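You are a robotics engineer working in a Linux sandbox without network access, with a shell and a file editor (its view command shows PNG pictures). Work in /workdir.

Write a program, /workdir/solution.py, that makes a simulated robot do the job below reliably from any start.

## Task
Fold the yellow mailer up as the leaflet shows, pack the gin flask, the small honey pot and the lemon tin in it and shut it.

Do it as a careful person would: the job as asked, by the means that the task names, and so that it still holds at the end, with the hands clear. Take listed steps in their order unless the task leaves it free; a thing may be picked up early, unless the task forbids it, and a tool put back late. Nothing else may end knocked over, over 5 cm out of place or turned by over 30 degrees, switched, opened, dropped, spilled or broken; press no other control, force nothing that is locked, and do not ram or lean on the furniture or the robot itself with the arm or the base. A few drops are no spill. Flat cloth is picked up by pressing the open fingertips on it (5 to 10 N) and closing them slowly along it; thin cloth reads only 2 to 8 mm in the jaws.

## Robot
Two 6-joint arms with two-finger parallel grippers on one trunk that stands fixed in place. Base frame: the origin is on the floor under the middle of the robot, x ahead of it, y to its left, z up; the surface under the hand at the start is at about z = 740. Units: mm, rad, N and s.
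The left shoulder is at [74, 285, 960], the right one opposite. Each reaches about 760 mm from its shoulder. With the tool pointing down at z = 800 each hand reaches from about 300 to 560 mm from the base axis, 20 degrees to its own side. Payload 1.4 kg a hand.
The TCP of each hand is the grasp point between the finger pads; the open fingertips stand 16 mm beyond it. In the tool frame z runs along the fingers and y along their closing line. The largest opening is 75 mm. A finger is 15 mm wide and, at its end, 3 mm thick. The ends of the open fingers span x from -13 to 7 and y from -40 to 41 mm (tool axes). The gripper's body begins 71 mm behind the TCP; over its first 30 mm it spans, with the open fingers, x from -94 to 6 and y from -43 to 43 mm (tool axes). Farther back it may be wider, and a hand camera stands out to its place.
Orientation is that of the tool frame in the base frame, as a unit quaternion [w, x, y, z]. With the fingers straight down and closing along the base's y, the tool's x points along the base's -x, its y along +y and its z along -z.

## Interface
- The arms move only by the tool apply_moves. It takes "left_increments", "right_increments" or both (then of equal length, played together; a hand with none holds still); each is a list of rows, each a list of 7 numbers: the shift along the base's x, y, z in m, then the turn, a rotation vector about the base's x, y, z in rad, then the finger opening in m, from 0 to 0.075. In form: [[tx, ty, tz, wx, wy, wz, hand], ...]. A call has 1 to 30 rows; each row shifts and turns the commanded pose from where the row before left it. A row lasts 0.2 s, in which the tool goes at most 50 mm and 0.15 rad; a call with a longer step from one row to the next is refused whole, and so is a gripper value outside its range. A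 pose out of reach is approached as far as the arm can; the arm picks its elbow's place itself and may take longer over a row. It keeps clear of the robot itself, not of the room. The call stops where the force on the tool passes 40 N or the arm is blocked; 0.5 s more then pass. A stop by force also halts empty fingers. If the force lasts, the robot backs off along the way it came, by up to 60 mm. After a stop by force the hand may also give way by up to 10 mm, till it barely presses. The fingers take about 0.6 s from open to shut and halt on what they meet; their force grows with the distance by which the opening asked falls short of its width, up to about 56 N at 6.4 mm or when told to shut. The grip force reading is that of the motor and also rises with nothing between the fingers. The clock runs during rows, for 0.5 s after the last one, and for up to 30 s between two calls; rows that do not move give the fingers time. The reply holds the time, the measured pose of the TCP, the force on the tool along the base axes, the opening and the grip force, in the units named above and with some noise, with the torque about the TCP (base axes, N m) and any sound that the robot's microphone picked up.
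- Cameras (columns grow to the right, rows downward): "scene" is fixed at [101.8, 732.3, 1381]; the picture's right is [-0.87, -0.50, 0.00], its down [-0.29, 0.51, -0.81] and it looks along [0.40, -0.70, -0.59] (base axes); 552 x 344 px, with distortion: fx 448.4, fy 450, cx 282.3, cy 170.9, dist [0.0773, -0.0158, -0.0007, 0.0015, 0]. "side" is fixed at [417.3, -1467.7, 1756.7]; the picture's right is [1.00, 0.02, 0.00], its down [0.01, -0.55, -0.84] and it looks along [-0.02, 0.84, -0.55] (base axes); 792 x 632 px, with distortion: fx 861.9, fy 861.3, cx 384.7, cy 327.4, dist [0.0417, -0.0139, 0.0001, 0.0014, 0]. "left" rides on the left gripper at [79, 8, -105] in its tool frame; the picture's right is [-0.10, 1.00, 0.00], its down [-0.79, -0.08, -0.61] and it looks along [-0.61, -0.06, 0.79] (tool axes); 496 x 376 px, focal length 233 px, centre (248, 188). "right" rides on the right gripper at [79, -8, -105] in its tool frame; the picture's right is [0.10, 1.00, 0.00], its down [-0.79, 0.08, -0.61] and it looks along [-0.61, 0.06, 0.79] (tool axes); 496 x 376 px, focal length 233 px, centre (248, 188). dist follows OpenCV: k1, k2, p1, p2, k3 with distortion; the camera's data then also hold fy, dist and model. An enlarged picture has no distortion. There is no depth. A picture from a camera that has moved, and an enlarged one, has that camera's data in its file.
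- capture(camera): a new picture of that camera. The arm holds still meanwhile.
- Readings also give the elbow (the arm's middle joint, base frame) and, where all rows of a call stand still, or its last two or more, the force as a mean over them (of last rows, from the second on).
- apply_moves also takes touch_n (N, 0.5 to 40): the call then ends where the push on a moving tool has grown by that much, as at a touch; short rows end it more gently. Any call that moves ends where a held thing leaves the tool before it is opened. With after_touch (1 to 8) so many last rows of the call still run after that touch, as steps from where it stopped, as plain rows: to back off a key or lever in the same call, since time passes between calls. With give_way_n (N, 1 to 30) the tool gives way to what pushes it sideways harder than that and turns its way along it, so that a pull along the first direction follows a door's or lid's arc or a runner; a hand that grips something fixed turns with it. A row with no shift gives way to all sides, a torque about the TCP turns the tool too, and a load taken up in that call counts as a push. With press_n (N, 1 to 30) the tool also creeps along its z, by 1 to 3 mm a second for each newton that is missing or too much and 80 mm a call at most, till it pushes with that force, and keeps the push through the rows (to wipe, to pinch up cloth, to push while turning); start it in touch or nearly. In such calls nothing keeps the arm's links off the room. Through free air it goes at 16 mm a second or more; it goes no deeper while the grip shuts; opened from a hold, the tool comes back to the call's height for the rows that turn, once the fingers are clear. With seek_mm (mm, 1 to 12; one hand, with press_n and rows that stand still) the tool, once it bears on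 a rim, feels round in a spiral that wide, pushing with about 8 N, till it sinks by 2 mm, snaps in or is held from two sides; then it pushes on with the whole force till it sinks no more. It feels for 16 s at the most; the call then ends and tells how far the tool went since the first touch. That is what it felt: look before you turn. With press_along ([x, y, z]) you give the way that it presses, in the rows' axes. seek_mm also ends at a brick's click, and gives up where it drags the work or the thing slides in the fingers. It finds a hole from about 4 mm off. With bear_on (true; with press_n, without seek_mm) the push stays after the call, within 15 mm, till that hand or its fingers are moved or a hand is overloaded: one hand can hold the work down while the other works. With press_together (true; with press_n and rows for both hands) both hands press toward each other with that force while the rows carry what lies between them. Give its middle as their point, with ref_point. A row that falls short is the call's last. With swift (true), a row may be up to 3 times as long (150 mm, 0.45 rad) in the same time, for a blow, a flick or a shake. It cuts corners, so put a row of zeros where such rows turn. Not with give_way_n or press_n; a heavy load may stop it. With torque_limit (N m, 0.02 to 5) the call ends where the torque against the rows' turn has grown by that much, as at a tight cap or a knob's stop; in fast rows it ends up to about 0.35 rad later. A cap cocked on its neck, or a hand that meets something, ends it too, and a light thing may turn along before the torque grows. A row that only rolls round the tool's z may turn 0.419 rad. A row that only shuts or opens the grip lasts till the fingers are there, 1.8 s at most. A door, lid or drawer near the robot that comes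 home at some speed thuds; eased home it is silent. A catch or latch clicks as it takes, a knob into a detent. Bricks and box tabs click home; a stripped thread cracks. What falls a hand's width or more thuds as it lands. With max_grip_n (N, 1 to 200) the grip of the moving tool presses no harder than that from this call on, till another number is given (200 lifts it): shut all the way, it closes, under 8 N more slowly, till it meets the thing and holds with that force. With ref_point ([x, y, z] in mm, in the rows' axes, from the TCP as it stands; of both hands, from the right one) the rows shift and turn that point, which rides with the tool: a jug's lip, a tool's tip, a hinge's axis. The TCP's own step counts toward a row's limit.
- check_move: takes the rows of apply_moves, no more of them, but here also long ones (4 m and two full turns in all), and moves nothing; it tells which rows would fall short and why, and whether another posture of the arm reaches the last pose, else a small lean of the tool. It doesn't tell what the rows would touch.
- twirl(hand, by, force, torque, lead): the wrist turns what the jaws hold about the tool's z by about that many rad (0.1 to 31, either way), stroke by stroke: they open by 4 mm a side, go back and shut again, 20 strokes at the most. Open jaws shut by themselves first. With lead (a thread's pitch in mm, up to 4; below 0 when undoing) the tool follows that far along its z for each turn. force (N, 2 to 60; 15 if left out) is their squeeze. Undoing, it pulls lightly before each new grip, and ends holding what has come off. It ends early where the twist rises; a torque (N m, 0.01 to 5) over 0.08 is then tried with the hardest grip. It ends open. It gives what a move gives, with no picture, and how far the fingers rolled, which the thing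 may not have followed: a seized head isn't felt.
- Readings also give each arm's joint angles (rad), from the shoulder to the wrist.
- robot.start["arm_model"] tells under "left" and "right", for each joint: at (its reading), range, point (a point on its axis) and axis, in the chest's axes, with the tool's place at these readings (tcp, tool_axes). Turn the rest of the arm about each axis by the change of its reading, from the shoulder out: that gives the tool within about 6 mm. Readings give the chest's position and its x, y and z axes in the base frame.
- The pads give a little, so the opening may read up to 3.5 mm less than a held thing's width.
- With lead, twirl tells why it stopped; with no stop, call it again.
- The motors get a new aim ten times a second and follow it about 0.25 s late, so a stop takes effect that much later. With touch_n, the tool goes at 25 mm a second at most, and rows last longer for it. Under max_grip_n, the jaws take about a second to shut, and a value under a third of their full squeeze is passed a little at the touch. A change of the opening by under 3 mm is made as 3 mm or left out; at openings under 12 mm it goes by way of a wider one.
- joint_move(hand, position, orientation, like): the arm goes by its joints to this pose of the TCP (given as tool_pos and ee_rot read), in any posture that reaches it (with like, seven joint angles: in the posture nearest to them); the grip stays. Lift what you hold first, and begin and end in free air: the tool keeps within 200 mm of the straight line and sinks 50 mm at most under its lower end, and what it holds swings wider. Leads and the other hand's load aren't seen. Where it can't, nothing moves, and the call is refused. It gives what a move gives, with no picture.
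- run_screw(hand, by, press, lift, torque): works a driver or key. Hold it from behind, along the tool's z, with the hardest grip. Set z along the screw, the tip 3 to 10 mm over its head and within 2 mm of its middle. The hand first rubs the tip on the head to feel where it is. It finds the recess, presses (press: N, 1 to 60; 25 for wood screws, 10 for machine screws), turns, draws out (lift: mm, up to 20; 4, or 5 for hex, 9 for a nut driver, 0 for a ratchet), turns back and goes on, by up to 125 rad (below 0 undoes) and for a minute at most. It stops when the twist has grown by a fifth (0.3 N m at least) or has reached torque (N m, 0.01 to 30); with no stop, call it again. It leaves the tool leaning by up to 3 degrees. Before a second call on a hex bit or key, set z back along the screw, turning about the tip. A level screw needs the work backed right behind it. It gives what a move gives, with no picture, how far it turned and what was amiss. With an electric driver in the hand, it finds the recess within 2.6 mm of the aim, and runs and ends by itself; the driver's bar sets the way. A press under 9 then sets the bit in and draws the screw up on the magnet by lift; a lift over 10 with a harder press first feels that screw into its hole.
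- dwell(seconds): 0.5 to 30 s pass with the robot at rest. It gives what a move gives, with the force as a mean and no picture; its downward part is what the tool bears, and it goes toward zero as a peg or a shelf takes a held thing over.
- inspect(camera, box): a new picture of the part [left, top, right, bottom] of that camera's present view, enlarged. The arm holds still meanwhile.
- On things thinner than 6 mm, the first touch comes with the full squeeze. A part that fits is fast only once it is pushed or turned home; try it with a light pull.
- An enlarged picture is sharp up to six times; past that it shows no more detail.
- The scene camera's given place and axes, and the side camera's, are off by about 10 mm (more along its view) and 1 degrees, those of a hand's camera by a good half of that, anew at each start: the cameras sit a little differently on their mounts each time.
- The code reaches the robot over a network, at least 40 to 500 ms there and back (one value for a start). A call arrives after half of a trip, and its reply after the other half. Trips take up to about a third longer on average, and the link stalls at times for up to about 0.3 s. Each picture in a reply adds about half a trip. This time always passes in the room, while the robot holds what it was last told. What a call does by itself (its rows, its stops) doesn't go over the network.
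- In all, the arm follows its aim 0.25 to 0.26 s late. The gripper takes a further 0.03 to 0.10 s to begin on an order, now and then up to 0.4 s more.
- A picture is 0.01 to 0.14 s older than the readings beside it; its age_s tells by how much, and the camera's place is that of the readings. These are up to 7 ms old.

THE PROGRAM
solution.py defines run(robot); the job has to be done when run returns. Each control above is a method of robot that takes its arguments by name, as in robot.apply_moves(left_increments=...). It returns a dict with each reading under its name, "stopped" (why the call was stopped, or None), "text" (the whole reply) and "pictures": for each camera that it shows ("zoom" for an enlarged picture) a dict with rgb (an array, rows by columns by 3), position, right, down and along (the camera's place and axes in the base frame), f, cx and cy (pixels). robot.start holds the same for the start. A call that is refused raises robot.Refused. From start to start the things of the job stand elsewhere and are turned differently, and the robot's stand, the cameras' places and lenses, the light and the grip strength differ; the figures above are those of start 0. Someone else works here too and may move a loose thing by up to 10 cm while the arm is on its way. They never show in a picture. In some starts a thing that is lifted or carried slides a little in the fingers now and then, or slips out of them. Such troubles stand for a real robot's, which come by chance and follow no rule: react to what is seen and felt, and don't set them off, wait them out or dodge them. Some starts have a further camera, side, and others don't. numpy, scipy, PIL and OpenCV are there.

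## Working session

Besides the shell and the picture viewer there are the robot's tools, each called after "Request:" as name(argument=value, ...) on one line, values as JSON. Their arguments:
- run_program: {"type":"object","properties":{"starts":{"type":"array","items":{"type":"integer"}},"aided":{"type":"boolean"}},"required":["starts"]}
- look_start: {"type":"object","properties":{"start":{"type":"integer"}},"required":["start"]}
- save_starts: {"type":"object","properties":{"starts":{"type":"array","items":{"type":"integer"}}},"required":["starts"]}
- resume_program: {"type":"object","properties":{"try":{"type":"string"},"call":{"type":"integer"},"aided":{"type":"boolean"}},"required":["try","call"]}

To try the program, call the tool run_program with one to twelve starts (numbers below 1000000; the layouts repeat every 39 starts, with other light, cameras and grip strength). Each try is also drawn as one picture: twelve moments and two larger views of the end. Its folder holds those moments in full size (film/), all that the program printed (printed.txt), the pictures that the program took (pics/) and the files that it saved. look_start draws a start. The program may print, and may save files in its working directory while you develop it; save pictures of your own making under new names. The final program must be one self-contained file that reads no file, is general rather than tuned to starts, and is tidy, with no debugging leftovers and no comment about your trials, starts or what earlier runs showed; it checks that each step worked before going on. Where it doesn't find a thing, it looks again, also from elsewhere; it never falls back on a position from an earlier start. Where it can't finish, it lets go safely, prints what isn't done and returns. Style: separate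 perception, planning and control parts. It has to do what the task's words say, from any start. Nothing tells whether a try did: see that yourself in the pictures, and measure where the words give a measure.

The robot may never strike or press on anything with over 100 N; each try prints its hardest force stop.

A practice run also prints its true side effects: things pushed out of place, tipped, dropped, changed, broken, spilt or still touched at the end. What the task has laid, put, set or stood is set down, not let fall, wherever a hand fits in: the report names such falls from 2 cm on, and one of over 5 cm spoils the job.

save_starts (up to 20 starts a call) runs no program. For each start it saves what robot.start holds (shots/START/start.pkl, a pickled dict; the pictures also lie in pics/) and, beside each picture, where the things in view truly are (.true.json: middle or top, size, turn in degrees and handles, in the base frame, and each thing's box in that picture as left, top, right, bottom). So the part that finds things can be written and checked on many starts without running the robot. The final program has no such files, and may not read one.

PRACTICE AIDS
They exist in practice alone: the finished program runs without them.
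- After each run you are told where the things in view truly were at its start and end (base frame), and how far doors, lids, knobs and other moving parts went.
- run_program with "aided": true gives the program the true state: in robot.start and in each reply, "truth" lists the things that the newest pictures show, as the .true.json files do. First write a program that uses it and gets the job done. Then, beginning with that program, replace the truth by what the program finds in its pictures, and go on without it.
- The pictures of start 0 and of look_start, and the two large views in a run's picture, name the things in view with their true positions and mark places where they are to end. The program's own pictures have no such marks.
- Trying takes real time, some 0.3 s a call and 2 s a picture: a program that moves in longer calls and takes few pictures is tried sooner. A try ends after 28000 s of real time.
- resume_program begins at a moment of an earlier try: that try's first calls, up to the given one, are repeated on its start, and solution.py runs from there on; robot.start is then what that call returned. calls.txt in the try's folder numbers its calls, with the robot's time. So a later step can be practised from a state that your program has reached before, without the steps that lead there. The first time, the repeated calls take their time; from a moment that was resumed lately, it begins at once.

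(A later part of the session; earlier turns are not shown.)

```bash
cd /workdir; cat src/40_vision.py src/42_track.py
```

```text
# ======================================================================================
# Perception: cameras and their calibration
# ======================================================================================

class Calibration:
    """How an arm truly stands against its readings.

    The values are six joint offsets, the sag of four joints under the arm's weight, the shift
    in y and z and the two tilts of the arm's foot, and the shift and turn of the camera's seat.
    """
    USUAL = vec(*[0] * 6, 0.0009, 0.0013, 0.007, 0.013, 0, 0, 0, -0.015, *[0] * 6)
    SPREAD = vec(*[0.04] * 6, 0.0004, 0.0006, 0.0015, 0.003, 2.5, 1, 0.006, 0.005, 5, 5, 5, *[0.008] * 3)
    PLAY = vec(2.5, 0.9, 0.1, 0.2, 0.8, 0.4) / 1000

    def __init__(self, arm):
        self.arm = arm
        self.value = self.USUAL.copy()
        self.information = np.diag(self.SPREAD ** -2)

    def shapes(self, q):
        """The joint offsets that each value but the seat's amounts to in this posture."""
        place, turn, points, directions = self.arm.chain(q)
        weights = ((12, place - turn @ vec(44, 0, 120), 5), (8, points[..., 4, :], 4),
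                   (8, points[..., 3, :], 3), (10, points[..., 2, :], 2))
        torque = sum(-weight / 1000 * np.cross(directions, where[..., None, :] - points)[..., 2] * (np.arange(6) < borne)
                     for weight, where, borne in weights)
        plain = np.broadcast_to(np.eye(6), (*torque.shape, 6))
        joints = np.concatenate([np.cross(directions, self.arm.foot - points) / 200, directions], -1)
        foot = np.diag(vec(1 / 200, 1 / 200, 1 / 200, 1, 1, 1))[:, 1:5]
        foot = np.linalg.solve(joints @ np.swapaxes(joints, -1, -2) + 1e-5 * plain, joints @ foot)
        return np.concatenate([plain, (plain * torque[..., None])[..., 1:5], foot], -1)

    def offsets(self, q):
        return self.shapes(q) @ self.value[:-6]

    def seat(self):
        """The camera's place and axes in the hand's frame."""
        place, turn = self.arm.camera
        return place + self.value[-6:-3], rotation_of(self.value[-3:]) @ turn


def sample(image, pixels, outside=0):
    pixels = np.atleast_2d(pixels).astype('f4')
    flat = pixels.reshape(-1, pixels.shape[-2], 2)
    values = cv2.remap(image, flat[..., 0], flat[..., 1], cv2.INTER_LINEAR, borderValue=outside)
    return values.reshape(*pixels.shape[:-1], *image.shape[2:])


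def fill(mask, pixels):
    cv2.fillPoly(mask, [np.round(np.clip(pixels, -3e4, 3e4) * 8).astype('i4')], 1, cv2.LINE_8, 3)


class View:
    """A hand camera's picture, with where it was taken and which of its pixels show the robot."""

    def __init__(self, picture, calibration, slack, width, other_arm):
        self.calibration, self.width = calibration, width
        self.focal, self.middle = picture['f'], vec(picture['cx'], picture['cy']) - 0.5
        place, mount = calibration.arm.camera
        turn = axes(picture['along'], np.asarray(picture['right'])) @ mount.T
        self.q = calibration.arm.solve(picture['position'] - turn @ place, turn)[0] - calibration.PLAY * slack
        self.nudge = np.zeros(6)
        self.aim()
        self.rgb = cv2.GaussianBlur(picture['rgb'].astype('f4'), (0, 0), 0.7)
        red, green, blue = self.rgb.transpose(2, 0, 1)
        self.light = (red + green) / 2
        self.tint = np.minimum(red, 1.15 * green) - blue
        self.yellow = self.tint / (np.maximum(red, green) + 12)
        self.other_arm = other_arm
        self.mask()

    def aim(self):
        """Work out the camera's true pose, and how it moves with each calibration value."""
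        calibration = self.calibration
        shapes = calibration.shapes(self.q)
        self.tip, self.hand, points, directions = calibration.arm.chain(self.q + shapes @ calibration.value[:-6])
        place, turn = calibration.seat()
        self.place = self.tip + self.hand @ place + self.nudge[:3]
        self.turn = rotation_of(self.nudge[3:]) @ self.hand @ turn
        joints = np.hstack([np.cross(directions, self.place - points), directions]).T
        self.twists = np.hstack([joints @ shapes, np.kron(np.eye(2), self.hand)])

    def mask(self):
        """Mark the pixels in which the robot's own hands and arms hide the scene."""
        blind = np.zeros(self.light.shape, 'u1')
        half = self.width / 2
        fingers = [[(7, s * half, 1), (-8, s * half, 1), (7, s * (half + 3), 1), (7, s * (half + 28), -78),
                    (-64, s * half, -76), (-95, s * half, -88), (-95, s * (half + 28), -88)] for s in (1, -1)]
        body = [(x, s * max(half + 28, 58), z) for s in (1, -1) for x, z in ((8, -75), (-95, -88), (8, -125), (-95, -125))]
        for part in fingers + [body]:
            pixels = self.project(self.tip + np.array(part) @ self.hand.T)
            fill(blind, cv2.convexHull(pixels.astype('f4'))[:, 0])
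        if self.place[0] < TRUNK.half[0] + 10:
            blind |= self.silhouette([TRUNK.corners()[[1, 3, 7, 5]]])
        centres, radii = self.other_arm
        for pixel, depth, radius in zip(self.project(centres), self.depth(centres), radii):
            if depth > 0.7 * radius and norm(pixel - self.middle) < 900:
                slant = 1 + (norm(pixel - self.middle) / self.focal) ** 2 / 2
                cv2.circle(blind, pixel.astype(int).tolist(), int(self.focal * (radius + 7) / depth * slant), 1, -1)
        self.seen = 1 - cv2.dilate(blind, np.ones((7, 7), 'u1')).astype('f4')
        self.evidence = np.clip((self.yellow - 0.3) * 8, -1, 1) * self.seen

    def cover(self, blocks):
        """The pixels that these blocks cover."""
        faces = ([0, 1, 3, 2], [0, 1, 5, 4], [2, 3, 7, 6], [0, 2, 6, 4], [1, 3, 7, 5])
        return self.silhouette([block.corners()[face] for block in blocks if block.name != 'wall' for face in faces])

    def discount(self, blocks):
        """Yellow that lies on these blocks tells nothing about the mailer."""
        self.evidence = np.where(self.cover(blocks), np.minimum(self.evidence, 0), self.evidence)

    def depth(self, points):
        return (points - self.place) @ self.turn[:, 2]

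    def project(self, points):
        local = (points - self.place) @ self.turn
        return self.middle + self.focal * local[..., :2] / np.maximum(local[..., 2:], 1)

    def lift(self, pixels, height):
        """The points at this height that these pixels show."""
        flat = (np.asarray(pixels, float) - self.middle) / self.focal
        rays = flat @ self.turn[:, :2].T + self.turn[:, 2]
        return self.place + rays * (height - self.place[2]) / np.minimum(rays[..., 2:], -0.05)

    def silhouette(self, polygons):
        """The pixels that these polygons cover."""
        mask = np.zeros(self.light.shape, 'u1')
        for polygon in polygons:
            depth = self.depth(polygon) - 12
            if depth.min() < 0:
                kept = []
                for a, b, da, db in zip(polygon, np.roll(polygon, -1, 0), depth, np.roll(depth, -1)):
                    kept += [a] * int(da >= 0) + ([a + (b - a) * da / (da - db)] if da * db < 0 else [])
                polygon = np.array(kept)
            if len(polygon) > 2:
                fill(mask, self.project(polygon))
        return mask

    def edge_frames(self, points, tangents, outward):
        """Pixels of edge points, their outward normals, and pixels moved along these per mm in space."""
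        pixels = self.project(points)
        normals = unit((self.project(points + 0.1 * tangents) - pixels)[:, ::-1] * [1, -1])
        normals *= np.sign(((self.project(points + outward) - pixels) * normals).sum(1))[:, None]
        inward = ((pixels - self.middle) * normals).sum(1, keepdims=True)
        gradients = np.hstack([self.focal * normals, -inward]) @ self.turn.T
        return pixels, normals, gradients / np.maximum(self.depth(points), 1)[:, None]

    def steps(self, pixels, normals, reach, finger=False):
        """How far along each normal the yellow card (or a dark finger) ends; nan where it doesn't."""
        offsets = np.arange(-np.ceil(reach.max()) - 3, np.ceil(reach.max()) + 3.1, 0.5)
        line = pixels[:, None] + offsets[:, None] * normals[:, None]
        if finger:
            light = sample(self.light, line)
            inside, outside = light[:, :-12], light[:, 12:]
            strength = (light[:, 8:-4] - light[:, 4:-8]) / 60 * ((outside > 1.35 * inside + 10) & (inside < 110))
        else:
            tint, yellow, seen = (sample(image, line) for image in (self.tint, self.yellow, self.seen))
            valid = (yellow[:, :-12] > 0.33) & (yellow[:, 12:] < 0.27) & (seen[:, :-12] + seen[:, 12:] > 1.9)
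            strength = (tint[:, 4:-8] - tint[:, 8:-4]) / np.maximum(tint[:, :-12], 12) * valid
        offsets = offsets[6:-6]
        ratio = offsets / reach[:, None]
        best = np.argmax(np.minimum(strength, 1.2) * np.exp(-0.4 * ratio ** 2) * (np.abs(ratio) <= 1), 1)
        best = np.clip(best, 1, len(offsets) - 2)
        before, peak, after = (strength[np.arange(len(best)), best + k] for k in (-1, 0, 1))
        fine = np.clip(0.5 * (before - after) / np.minimum(before - 2 * peak + after, -1e-6), -1, 1)
        return np.where((peak > 0.22) & (np.abs(offsets[best]) <= reach), offsets[best] + 0.5 * fine, np.nan)


# ======================================================================================
# Perception: fitting the mailer to pictures
# ======================================================================================

def panel_samples():
    """Points along the outlines of all panels: panel number, place, tangent, outward direction."""
    rows = []
    for number, (_, _, _, outline) in enumerate(PANELS.values()):
        sense = np.sign(cv2.contourArea(outline[:, :2].astype('f4'), True))
        for a, b in zip(outline, np.roll(outline, -1, 0)):
            length, tangent = norm(b - a), unit(b - a)
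            if length > 6:
                for s in np.linspace(2.5, length - 2.5, max(1, int(length / 5))):
                    rows.append([number, *(a + s * tangent), *tangent, *(sense * np.cross(tangent, Z))])
    rows = np.array(rows)
    return rows[:, 0].astype(int), rows[:, 1:4], rows[:, 4:7], rows[:, 7:]


def finger_samples(width):
    """Points along the outlines of the fingers as their camera sees them, in the hand's frame."""
    depths, steps = np.arange(2, 45, 1.5), np.arange(1, 49, 2.)
    back = np.interp(depths, [1, 8, 15, 22, 30, 38, 46], [2.4, 3.6, 4.9, 6, 8.3, 11.8, 15.2])
    slope = np.interp(steps, [0, 8, 20, 35, 50], [-6.5, -14.3, -23, -32.6, -42.4])
    lines = []
    for s in (1, -1):
        lines += [(np.column_stack([6 + 0 * depths, s * (width / 2 + back), -depths]), s * Y),
                  (np.column_stack([slope, s * (width / 2 + 0 * steps), -steps]), -s * Y),
                  (np.array([(6, s * (width / 2 + y), 0) for y in (0.9, 1, 1.2, 1.3)]), Z)]
    return (np.vstack([line for line, _ in lines]), np.vstack([unit(np.gradient(line, axis=0)) for line, _ in lines]),
            np.vstack([np.tile(out, (len(line), 1)) for line, out in lines]))


OUTLINE = panel_samples()
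POSE = ('x', 'y', 'yaw')


class Fit:
    """Fits the mailer's pose and creases, and if asked the calibrations, to outlines in pictures.

    doubt gives for 'x', 'y', 'yaw' and any crease how far it may be off; the rest stays as it is.
    """
    WOBBLE = vec(0.5, 0.5, 0.5, 0.0016, 0.0016, 0.0016)
    SHRINK = (1, 0.8, 0.6, 0.45, 0.3, 0.2, 0.12, 0.06, 0.03, 0, 0)

    def __init__(self, mailer, doubt, views, learn=False, wobble=1., first=0):
        self.mailer, self.views, self.names = copy.deepcopy(mailer), views, list(doubt)
        self.kinds = [False] * (mailer is not None) + [True] * learn
        self.learners = list({view.calibration: 0 for view in views}) if learn else []
        priors = [np.diag(vec(*doubt.values()) ** -2)] + [c.information for c in self.learners]
        priors += [np.diag((wobble * self.WOBBLE) ** -2)] * len(views)
        ends = np.cumsum([len(prior) for prior in priors])
        self.slices = [slice(end - len(prior), end) for end, prior in zip(ends, priors)]
        self.prior = np.zeros((ends[-1], ends[-1]))
        for part, prior in zip(self.slices, priors):
            self.prior[part, part] = prior
        self.change = np.zeros(ends[-1])
        for part, view in zip(self.slices[-len(views):], views):
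            self.change[part] = view.nudge
        self.covariance = self.vague = np.linalg.inv(self.prior)
        self.found = self.expected = 0
        for shrink in self.SHRINK[first:]:
            self.improve(shrink)
        self.doubt = dict(zip(self.names, np.sqrt(np.diag(self.covariance))))
        self.quality = self.found / max(self.expected, 20)

    def teach(self):
        """Hand the certainty that was gained on to the calibrations."""
        for calibration, part in zip(self.learners, self.slices[1:]):
            calibration.information = np.linalg.inv(self.covariance[part, part])

    def card_edges(self, view, frames):
        """The mailer's outer outline in a view, and how it moves with each unknown."""
        number, flat, tangents, outward = OUTLINE
        turns, origins = (np.array([frame[k] for frame in frames.values()])[number] for k in (0, 1))
        points, tangents, outward = (np.einsum('nij,nj->ni', turns, v) for v in (flat, tangents, outward))
        points += origins
        points += CARD / 2 * turns[..., 2] * np.sign(((view.place - points) * turns[..., 2]).sum(1))[:, None]
        pixels, normals, gradients = view.edge_frames(points, tangents, outward)
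        covered = view.silhouette(self.mailer.outlines()).astype('f4')
        margin = 2.5 + CARD * view.focal / np.maximum(view.depth(points), 30)[:, None] * vec(0.7, 1.5)
        clear = sample(covered, pixels[:, None] + margin[..., None] * normals[:, None]).max(1) < 0.3
        keep = clear & (view.depth(points) > 30) & (sample(view.seen, pixels) > 0.9)
        points, gradients, number = points[keep], gradients[keep], number[keep]
        jacobian = np.zeros((len(points), len(self.change)))
        for column, name in enumerate(self.names):
            if name in ('x', 'y'):
                jacobian[:, column] = gradients[:, POSE.index(name)]
                continue
            if name == 'yaw':
                pivot, axis, moved = self.mailer.centre, Z, 1
            else:
                (turn, origin), (_, point, axis, _) = frames[name], PANELS[name]
                pivot, axis = origin + turn @ point, turn @ axis
                moved = np.array([name in lineage(panel) for panel in PANELS])[number]
            jacobian[:, column] = np.radians(np.cross(points - pivot, gradients) @ axis) * moved
        camera = -np.hstack([gradients, np.cross(points - view.place, gradients)])
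        jacobian[:, self.slices[self.views.index(view) - len(self.views)]] = camera
        if self.learners:
            jacobian[:, self.slices[1 + self.learners.index(view.calibration)]] = camera @ view.twists
        return pixels[keep], normals[keep], jacobian, 0.35 + 0.45 * norm(gradients)

    def finger_edges(self, view):
        """The outline of the view's own fingers, which moves only with the camera's seat."""
        points, tangents, outward = (v @ view.hand.T for v in finger_samples(view.width))
        points = view.place + (points + view.tip + view.nudge[:3] - view.place) @ rotation_of(view.nudge[3:]).T
        pixels, normals, gradients = view.edge_frames(points, tangents, outward)
        jacobian = np.zeros((len(points), len(self.change)))
        end = self.slices[1 + self.learners.index(view.calibration)].stop
        jacobian[:, end - 6:end] = -np.hstack([gradients, np.cross(points - view.place, gradients)]) @ view.twists[:, -6:]
        return pixels, normals, jacobian, np.full(len(points), 0.9)

    def improve(self, shrink):
        frames, rows = self.mailer and self.mailer.frames(), []
        self.found = self.expected = 0
        for view in self.views:
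            for finger in self.kinds:
                pixels, normals, jacobian, noise = self.finger_edges(view) if finger else self.card_edges(view, frames)
                if not len(pixels):
                    continue
                spread = np.sqrt(((jacobian @ self.vague) * jacobian).sum(1))
                reach = np.minimum(2.2 * spread, 45) * shrink + 2 + 2 * noise
                offsets = view.steps(pixels, normals, reach, finger)
                good = np.isfinite(offsets)
                rows.append((jacobian[good], offsets[good], np.maximum(noise, reach / 4)[good]))
                if not finger:
                    self.found += (np.abs(offsets[good]) < 1 + 2 * noise[good]).sum()
                    self.expected += len(pixels)
        if not rows:
            return
        jacobian, offsets, noise = (np.concatenate(part) for part in zip(*rows))
        step = np.zeros(len(self.change))
        for softness in (4, 2, 1.5, 1.5):
            weights = 1 / (1 + ((offsets - jacobian @ step) / (softness * noise)) ** 2) / (3 * noise ** 2)
            self.covariance = np.linalg.inv(jacobian.T @ (jacobian * weights[:, None]) + self.prior)
            step = self.covariance @ (jacobian.T @ (weights * offsets) - self.prior @ self.change)
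        self.apply(step)

    def apply(self, step):
        self.change += step
        for name, amount in zip(self.names, step):
            if name in POSE:
                setattr(self.mailer, name, getattr(self.mailer, name) + amount)
            else:
                self.mailer.angles[name] += amount
        for calibration, part in zip(self.learners, self.slices[1:]):
            calibration.value = calibration.value + step[part]
        for view, part in zip(self.views, self.slices[-len(self.views):]):
            view.nudge = view.nudge + step[part]
            view.aim()


def scores(points, weights, poses, views, blur):
    """For each pose (x, y, yaw) of some points: how well their weights match the yellow in the views."""
    turns = about(Z, poses[:, 2])[:, :2, :2]
    flat = np.einsum('hij,pj->hpi', turns, points[:, :2]) + poses[:, None, :2]
    placed = np.dstack([flat, np.broadcast_to(points[:, 2], flat.shape[:2])]).astype('f4')
    return sum(sample(cv2.GaussianBlur(view.evidence, (0, 0), blur), view.project(placed)) @ weights for view in views)


def best_pose(points, weights, views, middle, span):
    """The pose within middle +- span at which the points match the views best, and its score."""
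    random = np.random.default_rng(0)
    count = int(np.clip(np.prod(span / (9, 9, 5)), 150, 5000))
    poses = middle + span * random.uniform(-1, 1, (count, 3))
    spacing = 2 * span / count ** (1 / 3)
    for blur, kept in ((7, 30), (5, 20), (3, 10), (2, 6), (1, 3), (1, 1)):
        score = scores(points, weights, poses, views, blur)
        order = np.argsort(-score)[:kept]
        best, spacing = poses[order], spacing * 0.55
        poses = np.vstack([best, (best + spacing * random.normal(size=(max(count // 5, 90) // kept, kept, 3))).reshape(-1, 3)])
    return best[0], score[order[0]]


def search_mailer(mailer, views, span):
    """Where, within so many mm and degrees of its last pose, the mailer covers the most yellow."""
    points = mailer.at(0, 0, 0).grid()
    pose, score = best_pose(points, np.full(len(points), 1 / len(points)), views, mailer.pose, vec(*span))
    return mailer.at(*pose), score


def register(view, mailer):
    """Shift one view's camera until it sees the flat blank where it is; tells how well that went."""
    view.nudge = np.zeros(6)
    view.aim()
    seen, _ = search_mailer(mailer, [view], (55, 55, 10))
    turn = about(Z, mailer.yaw - seen.yaw)
    view.nudge = np.r_[mailer.centre + turn @ (view.place - seen.centre) - view.place, vector_of(turn)]
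    view.aim()
    fit = Fit(mailer, {}, [view], wobble=24)
    return fit.quality if fit.found > 50 else 0


def calibrate(mailer, views):
    """Calibrate both arms on the flat blank; gives the blank's pose, or None if too few views fit it."""
    Fit(None, {}, views[:4], learn=True)
    for view in views:
        view.aim()
        view.mask()
    good = [view for view in views if register(view, mailer) > 0.55]
    for strict in (False, True):
        if min(sum(view.calibration.arm is arm for view in good) for arm in ARMS.values()) < 4:
            return None
        fit = Fit(mailer, dict(x=30, y=30, yaw=5), good, learn=True, first=7)
        mailer = fit.mailer
        if not strict:
            good = [view for view in good if norm(view.nudge / Fit.WOBBLE) < 8]
    fit.teach()
    for view in views:
        view.nudge *= view in good
        view.aim()
    return mailer


# ======================================================================================
# Perception: following the mailer as it is folded
# ======================================================================================

def doubts(mailer, shift=3., crease=3.):
    """How far the pose and the folded creases may be from where they are thought to be."""
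    return dict(x=shift, y=shift, yaw=shift / 2, **{name: crease for name, angle in mailer.angles.items() if abs(angle) > 3})


def explained(mailer, options, views):
    """For each set of crease angles, how much yellow (mm2) it explains, less the rest that it would cover."""
    moved = np.array([any(name in lineage(panel) for name in options[0]) for panel in PANELS])
    shapes = [list(itertools.compress(mailer.bent(option).outlines(), moved)) for option in options]
    still = list(itertools.compress(mailer.outlines(), ~moved))
    total = np.zeros(len(options))
    for view in views:
        evidence = view.evidence * (1 - view.silhouette(still)) * (view.depth(mailer.centre) / view.focal) ** 2
        total += [evidence[view.silhouette(shape) > 0].sum() for shape in shapes]
    return total


def rethink(mailer, views):
    """Refold, crease by crease, whatever the views clearly show to stand otherwise."""
    def best(options):
        changes = np.array([max(abs(angle - mailer.angles[name]) for name, angle in option.items()) for option in options])
        return mailer.bent(options[np.argmax(explained(mailer, options, views) - np.minimum(15 * changes, 150) - 2 * changes)])

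    for name in CREASES:
        if name.startswith('outer'):
            chain = [name, 'top' + name[-1], 'inner' + name[-1]]
            shapes = [[mailer.angles[link] for link in chain], (0, 0, 0), (0, 16, 0), (45, 45, 0), (50, 55, 57), (90, 90, 90)]
            mailer = best([dict(zip(chain, shape)) for shape in shapes])
        most = 110 if 'ear' in name or 'wing' in name else 95
        mailer = best([{name: angle} for angle in (mailer.angles[name], *range(0, most + 1, 9))])
    return mailer


def reconstruct(mailer, views):
    """The mailer's pose and all its creases, from views of the whole of it; gives the fit."""
    fit = Fit(mailer, doubts(mailer, 7, 7), views, wobble=2)
    if fit.quality < 0.55:
        moved, _ = search_mailer(mailer, views, (130, 130, 45))
        fit = max(fit, Fit(moved, doubts(moved, 7, 7), views, wobble=2), key=lambda each: each.found)
    for _ in range(2):
        refolded = rethink(fit.mailer, views)
        if refolded.angles == fit.mailer.angles:
            break
        fit = Fit(refolded, doubts(refolded, 4, 5), views, wobble=2)
    return fit
```

```bash
cd /workdir; cat dev/hooks.py dev/wrap.py dev/sim.py dev/truth.py dev/ed.py; cat src/45_find.py
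```

```text
exec(open('/workdir/dev/truth.py').read())
LOG=[None]; DATA={'views':[],'moves':[],'fits':[]}; DEV={'tf':None}
OPT=eval(open('/workdir/dev/opt.py').read())
def log(*a):
    if LOG[0] is None: LOG[0]=open('log.txt','w')
    print_(*a,file=LOG[0],flush=True)
import builtins; print_=builtins.print
def print(*a): log('PRINT',*a)
class Spy:
    def __init__(s,r): s.r=r; s.start=r.start; s.Refused=r.Refused; s.last=r.start; s.n=0; s.truth={}; s.fresh={}; s.note(r.start)
    def note(s,r): s.fresh={t['name']:t for t in r.get('truth',[])}; s.truth.update(s.fresh)
    def __getattr__(s,k):
        def f(**kw):
            s.n+=1; r=getattr(s.r,k)(**kw); s.last=r; s.note(r)
            if r.get('stopped') or 'short by' in r['text']: log(s.n,'STOP',r['stopped'],[l for l in r['text'].split('\n') if 'short by' in l][:1],caller())
            for l in r['text'].split('\n'):
                if l.startswith('heard'): log(s.n,l)
            return r
        return f
def caller():
    return '<'.join(f'{f.name}:{f.lineno}' for f in traceback.extract_stack()[::-1] if f.name in globals() and f.name not in('caller','run','view','look','log','together','play','_run') and f.name[0]!='<')[:70]
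def ab(n): return {'front ear':'fe','back ear':'be','outer':'o','top':'t','inner':'i','wing':'w'}.get(n[:-1],n[:-1])+n[-1]
def truth_now(spy):
    T=spy.truth
    if 'yellow mailer' not in T or DEV['tf'] is None: return None
    M=true_mailer(T); F=spy.fresh; num=0j
    for n,t in F.items():
        if n in SHORT and PANELS[SHORT[n]][0]=='base': num+=complex(t['pivot'][0]-M.x,t['pivot'][1]-M.y)*complex(*PANELS[SHORT[n]][1][:2]).conjugate()
    if abs(num): M.yaw+=0.5*wrap(np.degrees(np.angle(num))-M.yaw)
    p=DEV['tf'](M.centre); return M.at(p[0],p[1],M.yaw+DEV['dy'])
def compare(rig,tol=5):
    T=truth_now(rig.robot); M=rig.world.mailer
    if T is None: return ''
    fresh={SHORT[n] for n in rig.robot.fresh if n in SHORT}
    return 'err%s '%np.r_[T.local(M.centre)[:2],wrap(M.yaw-T.yaw)]+' '.join(f'{ab(n)}={M.angles[n]:.0f}/{T.angles[n]:.0f}' for n in CREASES if n in fresh and abs(M.angles[n]-T.angles[n])>tol)
def state(rig,names=None):
    T=truth_now(rig.robot)
    if T is None: T=rig.world.mailer
    return ' '.join(f'{ab(n)}={a:.0f}' for n,a in T.angles.items() if (abs(a)>2.5 if names is None else ab(n) in names))
def cheat(rig):
    T=truth_now(rig.robot)
    if T is not None and OPT.get('cheat'):
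        rig.world.mailer.angles.update({SHORT[n]:t['now'] for n,t in rig.robot.fresh.items() if n in SHORT})
        if OPT['cheat']>1: rig.world.mailer=rig.world.mailer.at(*T.pose)
_view=Rig.view
def view(s,side,picture=None):
    picture=picture or s.robot.capture(camera=NAMES[side])['pictures'][NAMES[side]]
    v=_view(s,side,picture); T=truth_now(s.robot); M=s.world.mailer
    pic={k:(cv2.imencode('.png',a)[1] if k=='rgb' else a) for k,a in picture.items()}
    DATA['views'].append(dict(side=side,pic=pic,width=v.width,slack=s.hands[side].slack.copy(),other=v.other_arm,T=T and (*T.pose,T.angles),M=M and (*M.pose,dict(M.angles)),
        things={n:(t.x,t.y,t.yaw,t.floor) for n,t in s.world.things.items()},tt={n:(*DEV['tf'](s.robot.truth[t]['centre']),s.robot.truth[t]['yaw']+90+DEV['dy'],s.robot.truth[t].get('tilt')) for n,t in TN.items() if T and t in s.robot.truth},
        cal=s.hands[side].calibration.value.copy(),n=s.robot.n,who=caller())); return v
Rig.view=view
_Fit=Fit.__init__
def fit_init(s,*a,**k): _Fit(s,*a,**k); DEV['fit']=s
Fit.__init__=fit_init
_look=Rig.look
def look(s,sides,shift=3.,**unsure):
    before=s.world.mailer
    try: _look(s,sides,shift,**unsure)
    finally:
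        f=DEV['fit']; log(f"  {s.robot.n} v{len(DATA['views'])-1} look {caller().split('<')[0][:12]} {NAMES[sides[0]][0]} q{f.quality:.2f}/{f.expected} d{np.r_[before.local(f.mailer.centre)[:2],wrap(f.mailer.yaw-before.yaw)]}",compare(s)); cheat(s)
Rig.look=look
_play=Rig.play
def play(s,plans,goals,hold,free,options):
    _play(s,plans,goals,hold,free,options); c=caller()
    if any(k in c for k in OPT.get('trace',())):
        M=s.world.mailer; T=truth_now(s.robot) or M
        log('    .',s.robot.n,c.split('<')[0],*[f"{NAMES[k][0]} {M.local(s.hands[k].goal.place).round()} lag{(s.hands[k].goal.place-s.hands[k].tip())@M.turn} w{s.hands[k].width:.1f}" for k in plans],'box',np.r_[M.local(T.centre)[:2],wrap(T.yaw-M.yaw)].round(),state(s,OPT.get('watch')))
Rig.play=play
_calibrate=calibrate
def calibrate(m,views):
    m=_calibrate(m,views); spy=DEV['spy']
    if m and 'yellow mailer' in spy.truth:
        T=true_mailer(spy.truth,True); DEV['frame']=(m.centre,T.centre,m.yaw-T.yaw); frame()
    return m
def frame():
    a,b,dy=DEV['frame']; DEV['dy']=dy; DEV['tf']=lambda p:a+about(Z,dy)@(vec(*p)-b)
def describe(k): return k.func.__name__+' '+' '.join(f'{a[0]}={np.round(b[-1]) if a=="poses" else np.round([b.x,b.y]) if a=="target" else np.round(b) if isinstance(b,(tuple,float)) else b}' for a,b in k.keywords.items())
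def save(rig):
    w=rig.world; d=dict(mailer=(*w.mailer.pose,w.mailer.angles),things=[vars(t) for t in w.things.values()],fixtures=[vars(b) for b in w.fixtures],counter=w.counter,done=w.done,frame=DEV.get('frame'),truth=rig.robot.truth,
        hands={s:({k:v for k,v in vars(h).items() if k not in('arm','calibration','goal')},vars(h.goal),h.calibration.value) for s,h in rig.hands.items()},base=DEV.get('base',0))
    pickle.dump(d,open(f's{rig.robot.n}.pkl','wb')); DATA['world']=d
def restore(rig,f):
    d=pickle.load(open(f,'rb')); rig.world=World(Mailer(*d['mailer']),{t['name']:Thing(**t) for t in d['things']},[Block(**b) for b in d['fixtures']],d['counter'],d['done'])
    for s,(a,g,c) in d['hands'].items(): h=rig.hands[s]; vars(h).update(a); h.goal=Goal(**g); h.calibration.value=c
    rig.robot.truth={**d['truth'],**rig.robot.truth}
    if d['frame']: DEV['frame']=d['frame']; frame()
class Enough(BaseException): pass
_plan=plan
def plan(rig,work):
    save(rig); t=time.process_time()
    if work.name==OPT.get('until') or DEV.get('setbacks',0)>=OPT.get('setbacks',99): raise Enough
    k=_plan(rig,work); log(f'{rig.robot.n} DO',describe(k),'%.1fs'%(time.process_time()-t)); return k
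_survey=survey
def survey(rig):
    if OPT.get('resume'): restore(rig,'/workdir/runs/'+OPT['resume'])
    else:
        _survey(rig); w=rig.world; log(rig.robot.n,'SURVEY',w.mailer.pose,vec(*w.counter),[(b.centre-b.turn@b.half)[:2] for b in w.fixtures[1:]],things(rig))
def things(rig):
    T=rig.robot.truth
    return ' '.join(f"{n}:{t.foot[:2].round()}"+(f"e{norm((t.foot-DEV['tf'](T[TN[n]]['centre']))[:2]):.0f}" if DEV['tf'] and TN[n] in T else '') for n,t in rig.world.things.items())
_take_stock=take_stock
def take_stock(rig):
    _take_stock(rig); f=DEV['fit']; log(f" {rig.robot.n} v{len(DATA['views'])-1} STOCK q{f.quality:.2f}",rig.world.mailer.pose.round(),compare(rig),'|',state(rig)); cheat(rig)
_let_go=let_go
def let_go(rig):
    DEV['setbacks']=DEV.get('setbacks',0)+1; log('   at',[f'{f.name}:{f.lineno}' for f in traceback.extract_tb(sys.exc_info()[2])][1:5],state(rig)); _let_go(rig)
_run=run
def run(robot):
    t=time.process_time(); spy=DEV['spy']=Spy(robot)
    try: _run(spy)
    except Enough: pass
    except Exception: log(traceback.format_exc()[-1500:])
    log('END calls',spy.n,'cpu %.0f'%(time.process_time()-t),'clock',spy.last.get('clock')); pickle.dump(DATA,open('data.pkl','wb'))


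# ---- development wrapper (not part of the final program) ----
import pickle, time, traceback, os, sys
np.set_printoptions(precision=1, suppress=True, linewidth=220)
exec(open('/workdir/dev/hooks.py').read())
# offline planning check: the whole job on perfect rehearsal rigs
exec(open('/workdir/dev/lib.py').read())
import traceback
class Dry(Rehearsal):
    def __init__(s,rig): s.world,s.hands,s.heard,s.trace=rig.world,rig.hands,'',[]; s.rows=0
    route=Rig.route
    def travel(s,*a): Rig.travel(s,*a)
    def play(s,plans,*a): Rehearsal.play(s,plans,*a); s.rows+=len(list(plans.values())[0][0])+a[1]+3
def describe(k): return k.func.__name__+' '+' '.join(f'{a[0]}={np.round(b[-1]) if a=="poses" else np.round([b.x,b.y]) if a=="target" else b}' for a,b in k.keywords.items())
def layout(k):
    W=pickle.load(open('/workdir/dev/worlds.pkl','rb'))[k]; T=truths(k); m=T['yellow mailer']
    w=World(Mailer(*m['centre'][:2],m['yaw']),{n:Thing(n,*T[t]['centre'][:2],T[t]['yaw']+90) for n,t in TN.items()},counter=W[0])
    w.fixtures=[Block('wall',vec(w.counter[1]+100,0,TABLE),vec(100,1000,600)),leaflet_block(*W[1])]; return w
def dry(k,verbose=True):
    r=Rig(Fake(k)); r.world=layout(k); r=Dry(r); out=[]; t0=time.time()
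    for s in NAMES: r.hands[s].goal=resting(s); r.hands[s].q=ARMS[s].solve(resting(s).place,resting(s).turn)[0]
    for i in range(45):
        for s in NAMES: step_back(r,s)
        w=next_work(r.world)
        if not w: break
        t=time.time()
        try: sk=plan(r,w); out.append(describe(sk)+' %.1fs'%(time.time()-t)); sk(r)
        except Setback as e: out.append('FAIL '+w.name+' '+str(e)+str([(f.name,f.lineno) for f in traceback.extract_tb(e.__traceback__)][1:])); break
    print(k,'rows',r.rows,'cpu %.0f'%(time.time()-t0),'n',len(out),'slides',sum('slide' in o for o in out),'parks',sum('park' in o for o in out),r.world.mailer.pose,out[-1] if 'FAIL' in out[-1] else '')
    if verbose: print('\n'.join('   '+o for o in out))
    return r
if __name__=='__main__':
    for k in map(int,sys.argv[2:]): dry(k,sys.argv[1]=='v')
LONG={'front':'front wall','back':'back wall','lid':'lid','tuck':'tuck flap'}
for _s,_k in ENDS.items():
    _n=NAMES[_s]; LONG.update({'front ear'+_k:_n+' front ear','back ear'+_k:_n+' back ear','outer'+_k:_n+' outer wall','top'+_k:_n+' wall top','inner'+_k:_n+' inner wall','wing'+_k:_n+' lid wing'})
SHORT={'yellow mailer '+v:k for k,v in LONG.items()}
TN={'flask':'gin flask','pot':'small honey pot','tin':'lemon tin'}
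def true_mailer(T,flat=False):
    m=T['yellow mailer']; M=Mailer(*m['centre'][:2],m['yaw']); M.angles.update({SHORT[n]:t['now'] for n,t in T.items() if n in SHORT})
    if flat:
        a=np.array([complex(*PANELS[SHORT[n]][1][:2]) for n in T if n in SHORT and 'ear' not in n and 'wing' not in n]+[0]); b=np.array([complex(*t['pivot'][:2]) for n,t in T.items() if n in SHORT and 'ear' not in n and 'wing' not in n]+[complex(M.x,M.y)])
        r=((b-b.mean())*(a-a.mean()).conj()).sum(); r/=abs(r); c=b.mean()-r*a.mean(); return M.at(c.real,c.imag,np.degrees(np.angle(r)))
    return M
def draw(v,M,k=1.5,blocks=(),col=(0,0,255)):
    im=cv2.resize((255*(v.rgb[:,:,::-1]/255)**.8).astype('u1'),None,fx=k,fy=k,interpolation=cv2.INTER_CUBIC)
    L=lambda P,c:v.depth(P).min()>10 and cv2.polylines(im,[(((v.project(P)+.5)*k-.5)*16).astype('i4')],True,c,1,cv2.LINE_AA,4)
    for P in (M.outlines() if M else []): L(P,col)
    for b in blocks:
        c=b.corners()
        for f in([0,1,3,2],[4,5,7,6],[0,1,5,4],[2,3,7,6]): L(c[f],(255,0,0))
    cv2.drawContours(im,cv2.findContours(cv2.resize((v.seen<.5).astype('u1'),None,fx=k,fy=k),cv2.RETR_LIST,cv2.CHAIN_APPROX_NONE)[0],-1,(0,200,0),1); return im
def sheet(ims,n=3,f='/workdir/v/a.png'):
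    L=list(ims)+[0*ims[0]]*(-len(ims)%n); cv2.imwrite(f,np.vstack([np.hstack(L[i:i+n]) for i in range(0,len(L),n)]))
def marks(fit,v,k=1.5):
    im=draw(v,None,k); px,n,J,noise=fit.card_edges(v,fit.mailer.frames())
    if len(px):
        o=v.steps(px,n,2+2*noise)
        for p,a in zip(px,o): cv2.circle(im,tuple(((p+.5)*k-.5).round().astype(int)),1,(0,0,255) if not abs(a)<2 else (255,0,0),-1)
    return im
def sub(f,a,b,n=1):
    f='/workdir/src/'+f; s=open(f).read(); assert s.count(a)==n,(f,a,s.count(a)); open(f,'w').write(s.replace(a,b))
def cut(f,a,b,new):
    f='/workdir/src/'+f; s=open(f).read(); i=s.index(a); j=s.index(b,i) if b else len(s); open(f,'w').write(s[:i]+new+s[j:])

# ======================================================================================
# Perception: the counter, the leaflet and the things to pack
# ======================================================================================

def find_counter(views):
    """The counter's front and back (x) and its right and left ends (y), where the bright top stops."""
    xs, ys = np.arange(110, 930, 3.), np.arange(-720, 720, 3.)
    points = np.dstack([*np.meshgrid(xs, ys), np.full((len(ys), len(xs)), TABLE)])
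    light, total = 0, 1e-9
    for view in views:
        pixels = view.project(points)
        weight = sample(view.seen, pixels) * (view.depth(points) > 50) * unit(view.place - points)[..., 2] ** 8
        light, total = light + weight * sample(view.light, pixels), total + weight
    light = np.ma.masked_array(light / total, total < 1e-3)

    def rise(profile, places, allowed):
        """Where the profile first gets bright; without a clear step, the first place that was seen."""
        seen = ~np.ma.getmaskarray(profile)
        profile = np.interp(np.arange(len(places)), np.flatnonzero(seen), profile[seen])
        steps = np.convolve(np.sqrt(profile), [1, 1, 1, 0, 0, 0, -1, -1, -1], 'same')
        steps = np.where(allowed, np.pad(steps[5:-5], 5), 0)
        return places[steps.argmax() if steps.max() > 4.5 else seen.argmax()]

    front = max(TRUNK.half[0], rise(np.ma.median(light[np.abs(ys) < 400], 0), xs, (xs > 140) & (xs < 400)))
    back = rise(np.ma.median(light[(ys > -450) & (ys < -50)], 0)[::-1], xs[::-1], np.abs(xs[::-1] - front - 530) < 70)
    across = np.ma.median(light[:, (xs > front + 50) & (xs < front + 200)], 1)
    return front, min(back, front + 545), rise(across, ys, ys < -420), rise(across[::-1], ys[::-1], ys[::-1] > 420)


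def find_leaflet(mailer, views):
    """The leaflet, by the row of three yellow boxes along its foot."""
    figures = [(u, w, 1) for u in range(22, 130, 13) for w in (21, 36, 61, 76)]
    figures += [(middle + u, w, 1) for middle in (210, 346) for u in (-42, -21, 0, 21, 42) for w in (42, 58)]
    figures += [(u, w, -1) for u in (-6, 4, 145, 279) for w in (20, 35, 50, 65, 80)]
    figures += [(u, w, -1) for u in range(15, 400, 25) for w in (-6, 5, 96)]
    figures = np.array(figures, float)
    points = np.column_stack([figures[:, 1] * sin(36), figures[:, 0], TABLE + figures[:, 1] * cos(36)])
    views = [copy.copy(view) for view in views]
    for view in views:
        view.evidence = (view.evidence + 0.3 * view.seen) * (1 - view.silhouette(mailer.outlines()))
    pose, score = best_pose(points, figures[:, 2] / len(figures), views, vec(570, 130, 0), vec(190, 220, 24))
    return leaflet_block(*pose) if score > 0.35 else None


def coloured_parts(thing):
    """Corners of the convex parts of a thing that stand out from the counter by their colour."""
    if thing.name == 'flask':
        body = [(x, y, z) for x, half in ((-54, 23), (-50, 27), (31, 27), (36, 21)) for y in (-half, half) for z in (3, 21)]
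        parts = [body, [(x, y, z) for x in (36, 54) for y in (-9, 9) for z in (4, 19)]]
    else:
        radius, heights = (20.5, (2, 33)) if thing.name == 'pot' else (23.5, (19,))
        parts = [[(radius * cos(a), radius * sin(a), z) for a in range(0, 360, 20) for z in heights]]
    return [thing.foot + np.array(part) @ about(Z, thing.yaw).T for part in parts]


class Colours:
    """The blue and the yellow patches of a view that belong neither to the mailer nor to the leaflet."""

    def __init__(self, view, world):
        self.view = view
        known = cv2.dilate(view.silhouette(world.mailer.outlines()) | view.cover(world.fixtures), np.ones((5, 5), 'u1'))
        ground = view.lift(np.dstack(np.meshgrid(*map(np.arange, view.light.shape[::-1]))), TABLE + 10)
        counter = world.on_counter(ground, -12) * view.seen
        self.open = counter * (1 - known)
        warmth = view.tint / (view.rgb.max(2) + 12)
        plain = warmth[(self.open > 0) & (view.light > 60)]
        warmth = warmth - (np.median(plain) if len(plain) > 500 else 0)
        cool = np.clip((-warmth - 0.09) * 25, -1, 1)
        blue = cv2.morphologyEx(((cool > 0) * counter).astype('u1'), cv2.MORPH_CLOSE, np.ones((3, 3), 'u1'))
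        for contour in cv2.findContours(blue, cv2.RETR_EXTERNAL, cv2.CHAIN_APPROX_SIMPLE)[0]:
            cv2.drawContours(blue, [contour], 0, 1, -1)
        cool = np.maximum(cool, 2 * cv2.erode(blue, np.ones((3, 3), 'u1')).astype('f4') - 1)
        self.maps = {True: cool * counter, False: np.clip((warmth - 0.16) * 12, -1, 1) * self.open}

    def candidates(self, name):
        """A thing at each patch of its colour that is large enough."""
        view, size = self.view, SIZES[name]
        _, labels, stats, middles = cv2.connectedComponentsWithStats((self.maps[name == 'flask'] > 0.3).astype('u1'))
        for label in np.flatnonzero(stats[1:, cv2.CC_STAT_AREA] > 40) + 1:
            place = view.lift(middles[label], TABLE + 0.8 * size[2])
            if 0.2 < stats[label, cv2.CC_STAT_AREA] * (view.depth(place) / view.focal) ** 2 / size[0] / size[1] < 3:
                spread = view.lift(np.argwhere(labels == label)[:, ::-1], TABLE + size[2])[:, :2]
                yaw = bearing(*np.linalg.eigh(np.cov(spread.T))[1][:, 1])
                for turn in (0, 180)[:1 + (name == 'flask')]:
                    yield Thing(name, place[0], place[1], yaw + turn)

    def misses(self, thing):
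        """Whether the view shows the thing's place clearly, and it is not there."""
        pixels = self.view.project(np.vstack(coloured_parts(thing)))
        return self.view.depth(thing.foot) > 60 and sample(self.open, pixels).mean() > 0.9 and self.match(thing)[0] < 0.1

    def match(self, thing):
        """How much of the thing's outline holds its colour, from -1 to 1; and that in mm2."""
        parts = [self.view.project(part) for part in coloured_parts(thing)]
        depth = self.view.depth(thing.foot)
        low = np.floor(np.vstack(parts).min(0)).astype(int) - 1
        size = np.ceil(np.vstack(parts).max(0)).astype(int) + 2 - low
        if depth < 60 or size.max() > 400:
            return np.zeros(2)
        mask = np.zeros(size[::-1] * 3, 'u1')
        for part in parts:
            fill(mask, cv2.convexHull(((part - low) * 3 + 1).astype('f4'))[:, 0])
        mask = cv2.resize(mask.astype('f4'), tuple(size), interpolation=cv2.INTER_AREA)
        patch = cv2.warpAffine(self.maps[thing.name == 'flask'], np.c_[np.eye(2), -low], tuple(size), flags=cv2.INTER_NEAREST)
        return (mask * patch).sum() * vec(1 / max(mask.sum(), 1), (depth / self.view.focal) ** 2)


def polish(thing, colours):
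    """Shift a thing until it matches the colours best."""
    def score(candidate):
        return sum(colour.match(candidate)[0] for colour in colours)

    best = score(thing)
    for step in (5, 2.5, 1, 0.4):
        for _ in range(6):
            moves = [replace(thing, **{key: getattr(thing, key) + sign * step})
                     for key in POSE[:2 + (thing.name == 'flask')] for sign in (1, -1)]
            values = [score(move) for move in moves]
            if max(values) <= best:
                break
            best, thing = max(values), moves[int(np.argmax(values))]
    return thing


def find_things(names, views, world):
    """The named things, as far as the views show them."""
    colours = [Colours(view, world) for view in views]
    options = []
    for name in names:
        distinct = []
        for thing in (thing for colour in colours for thing in colour.candidates(name)):
            if all(norm(thing.foot - other.foot) > 20 or name == 'flask' and abs(wrap(thing.yaw - other.yaw)) > 40
                   for other in distinct):
                distinct.append(thing)
        distinct = sorted(distinct, key=lambda thing: -sum(max(colour.match(thing)[0], 0) for colour in colours))[:4]
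        rated = [(0, None)]
        for thing in distinct:
            seeing = [colour for colour in colours if colour.match(thing)[0] > 0.05]
            thing = polish(thing, seeing)
            matches = np.array([colour.match(thing) for colour in colours])
            if matches[:, 0].max() > 0.4:
                rated.append((np.maximum(matches[:, 1], 0.2 * matches[:, 1]).sum(), thing))
        options.append(rated)
    apart = [choice for choice in itertools.product(*options)
             if all(a is None or b is None or norm(a.foot - b.foot) > 32 for (_, a), (_, b) in itertools.combinations(choice, 2))]
    best = max(apart, key=lambda choice: sum(score for score, _ in choice))
    return {thing.name: thing for _, thing in best if thing}
```

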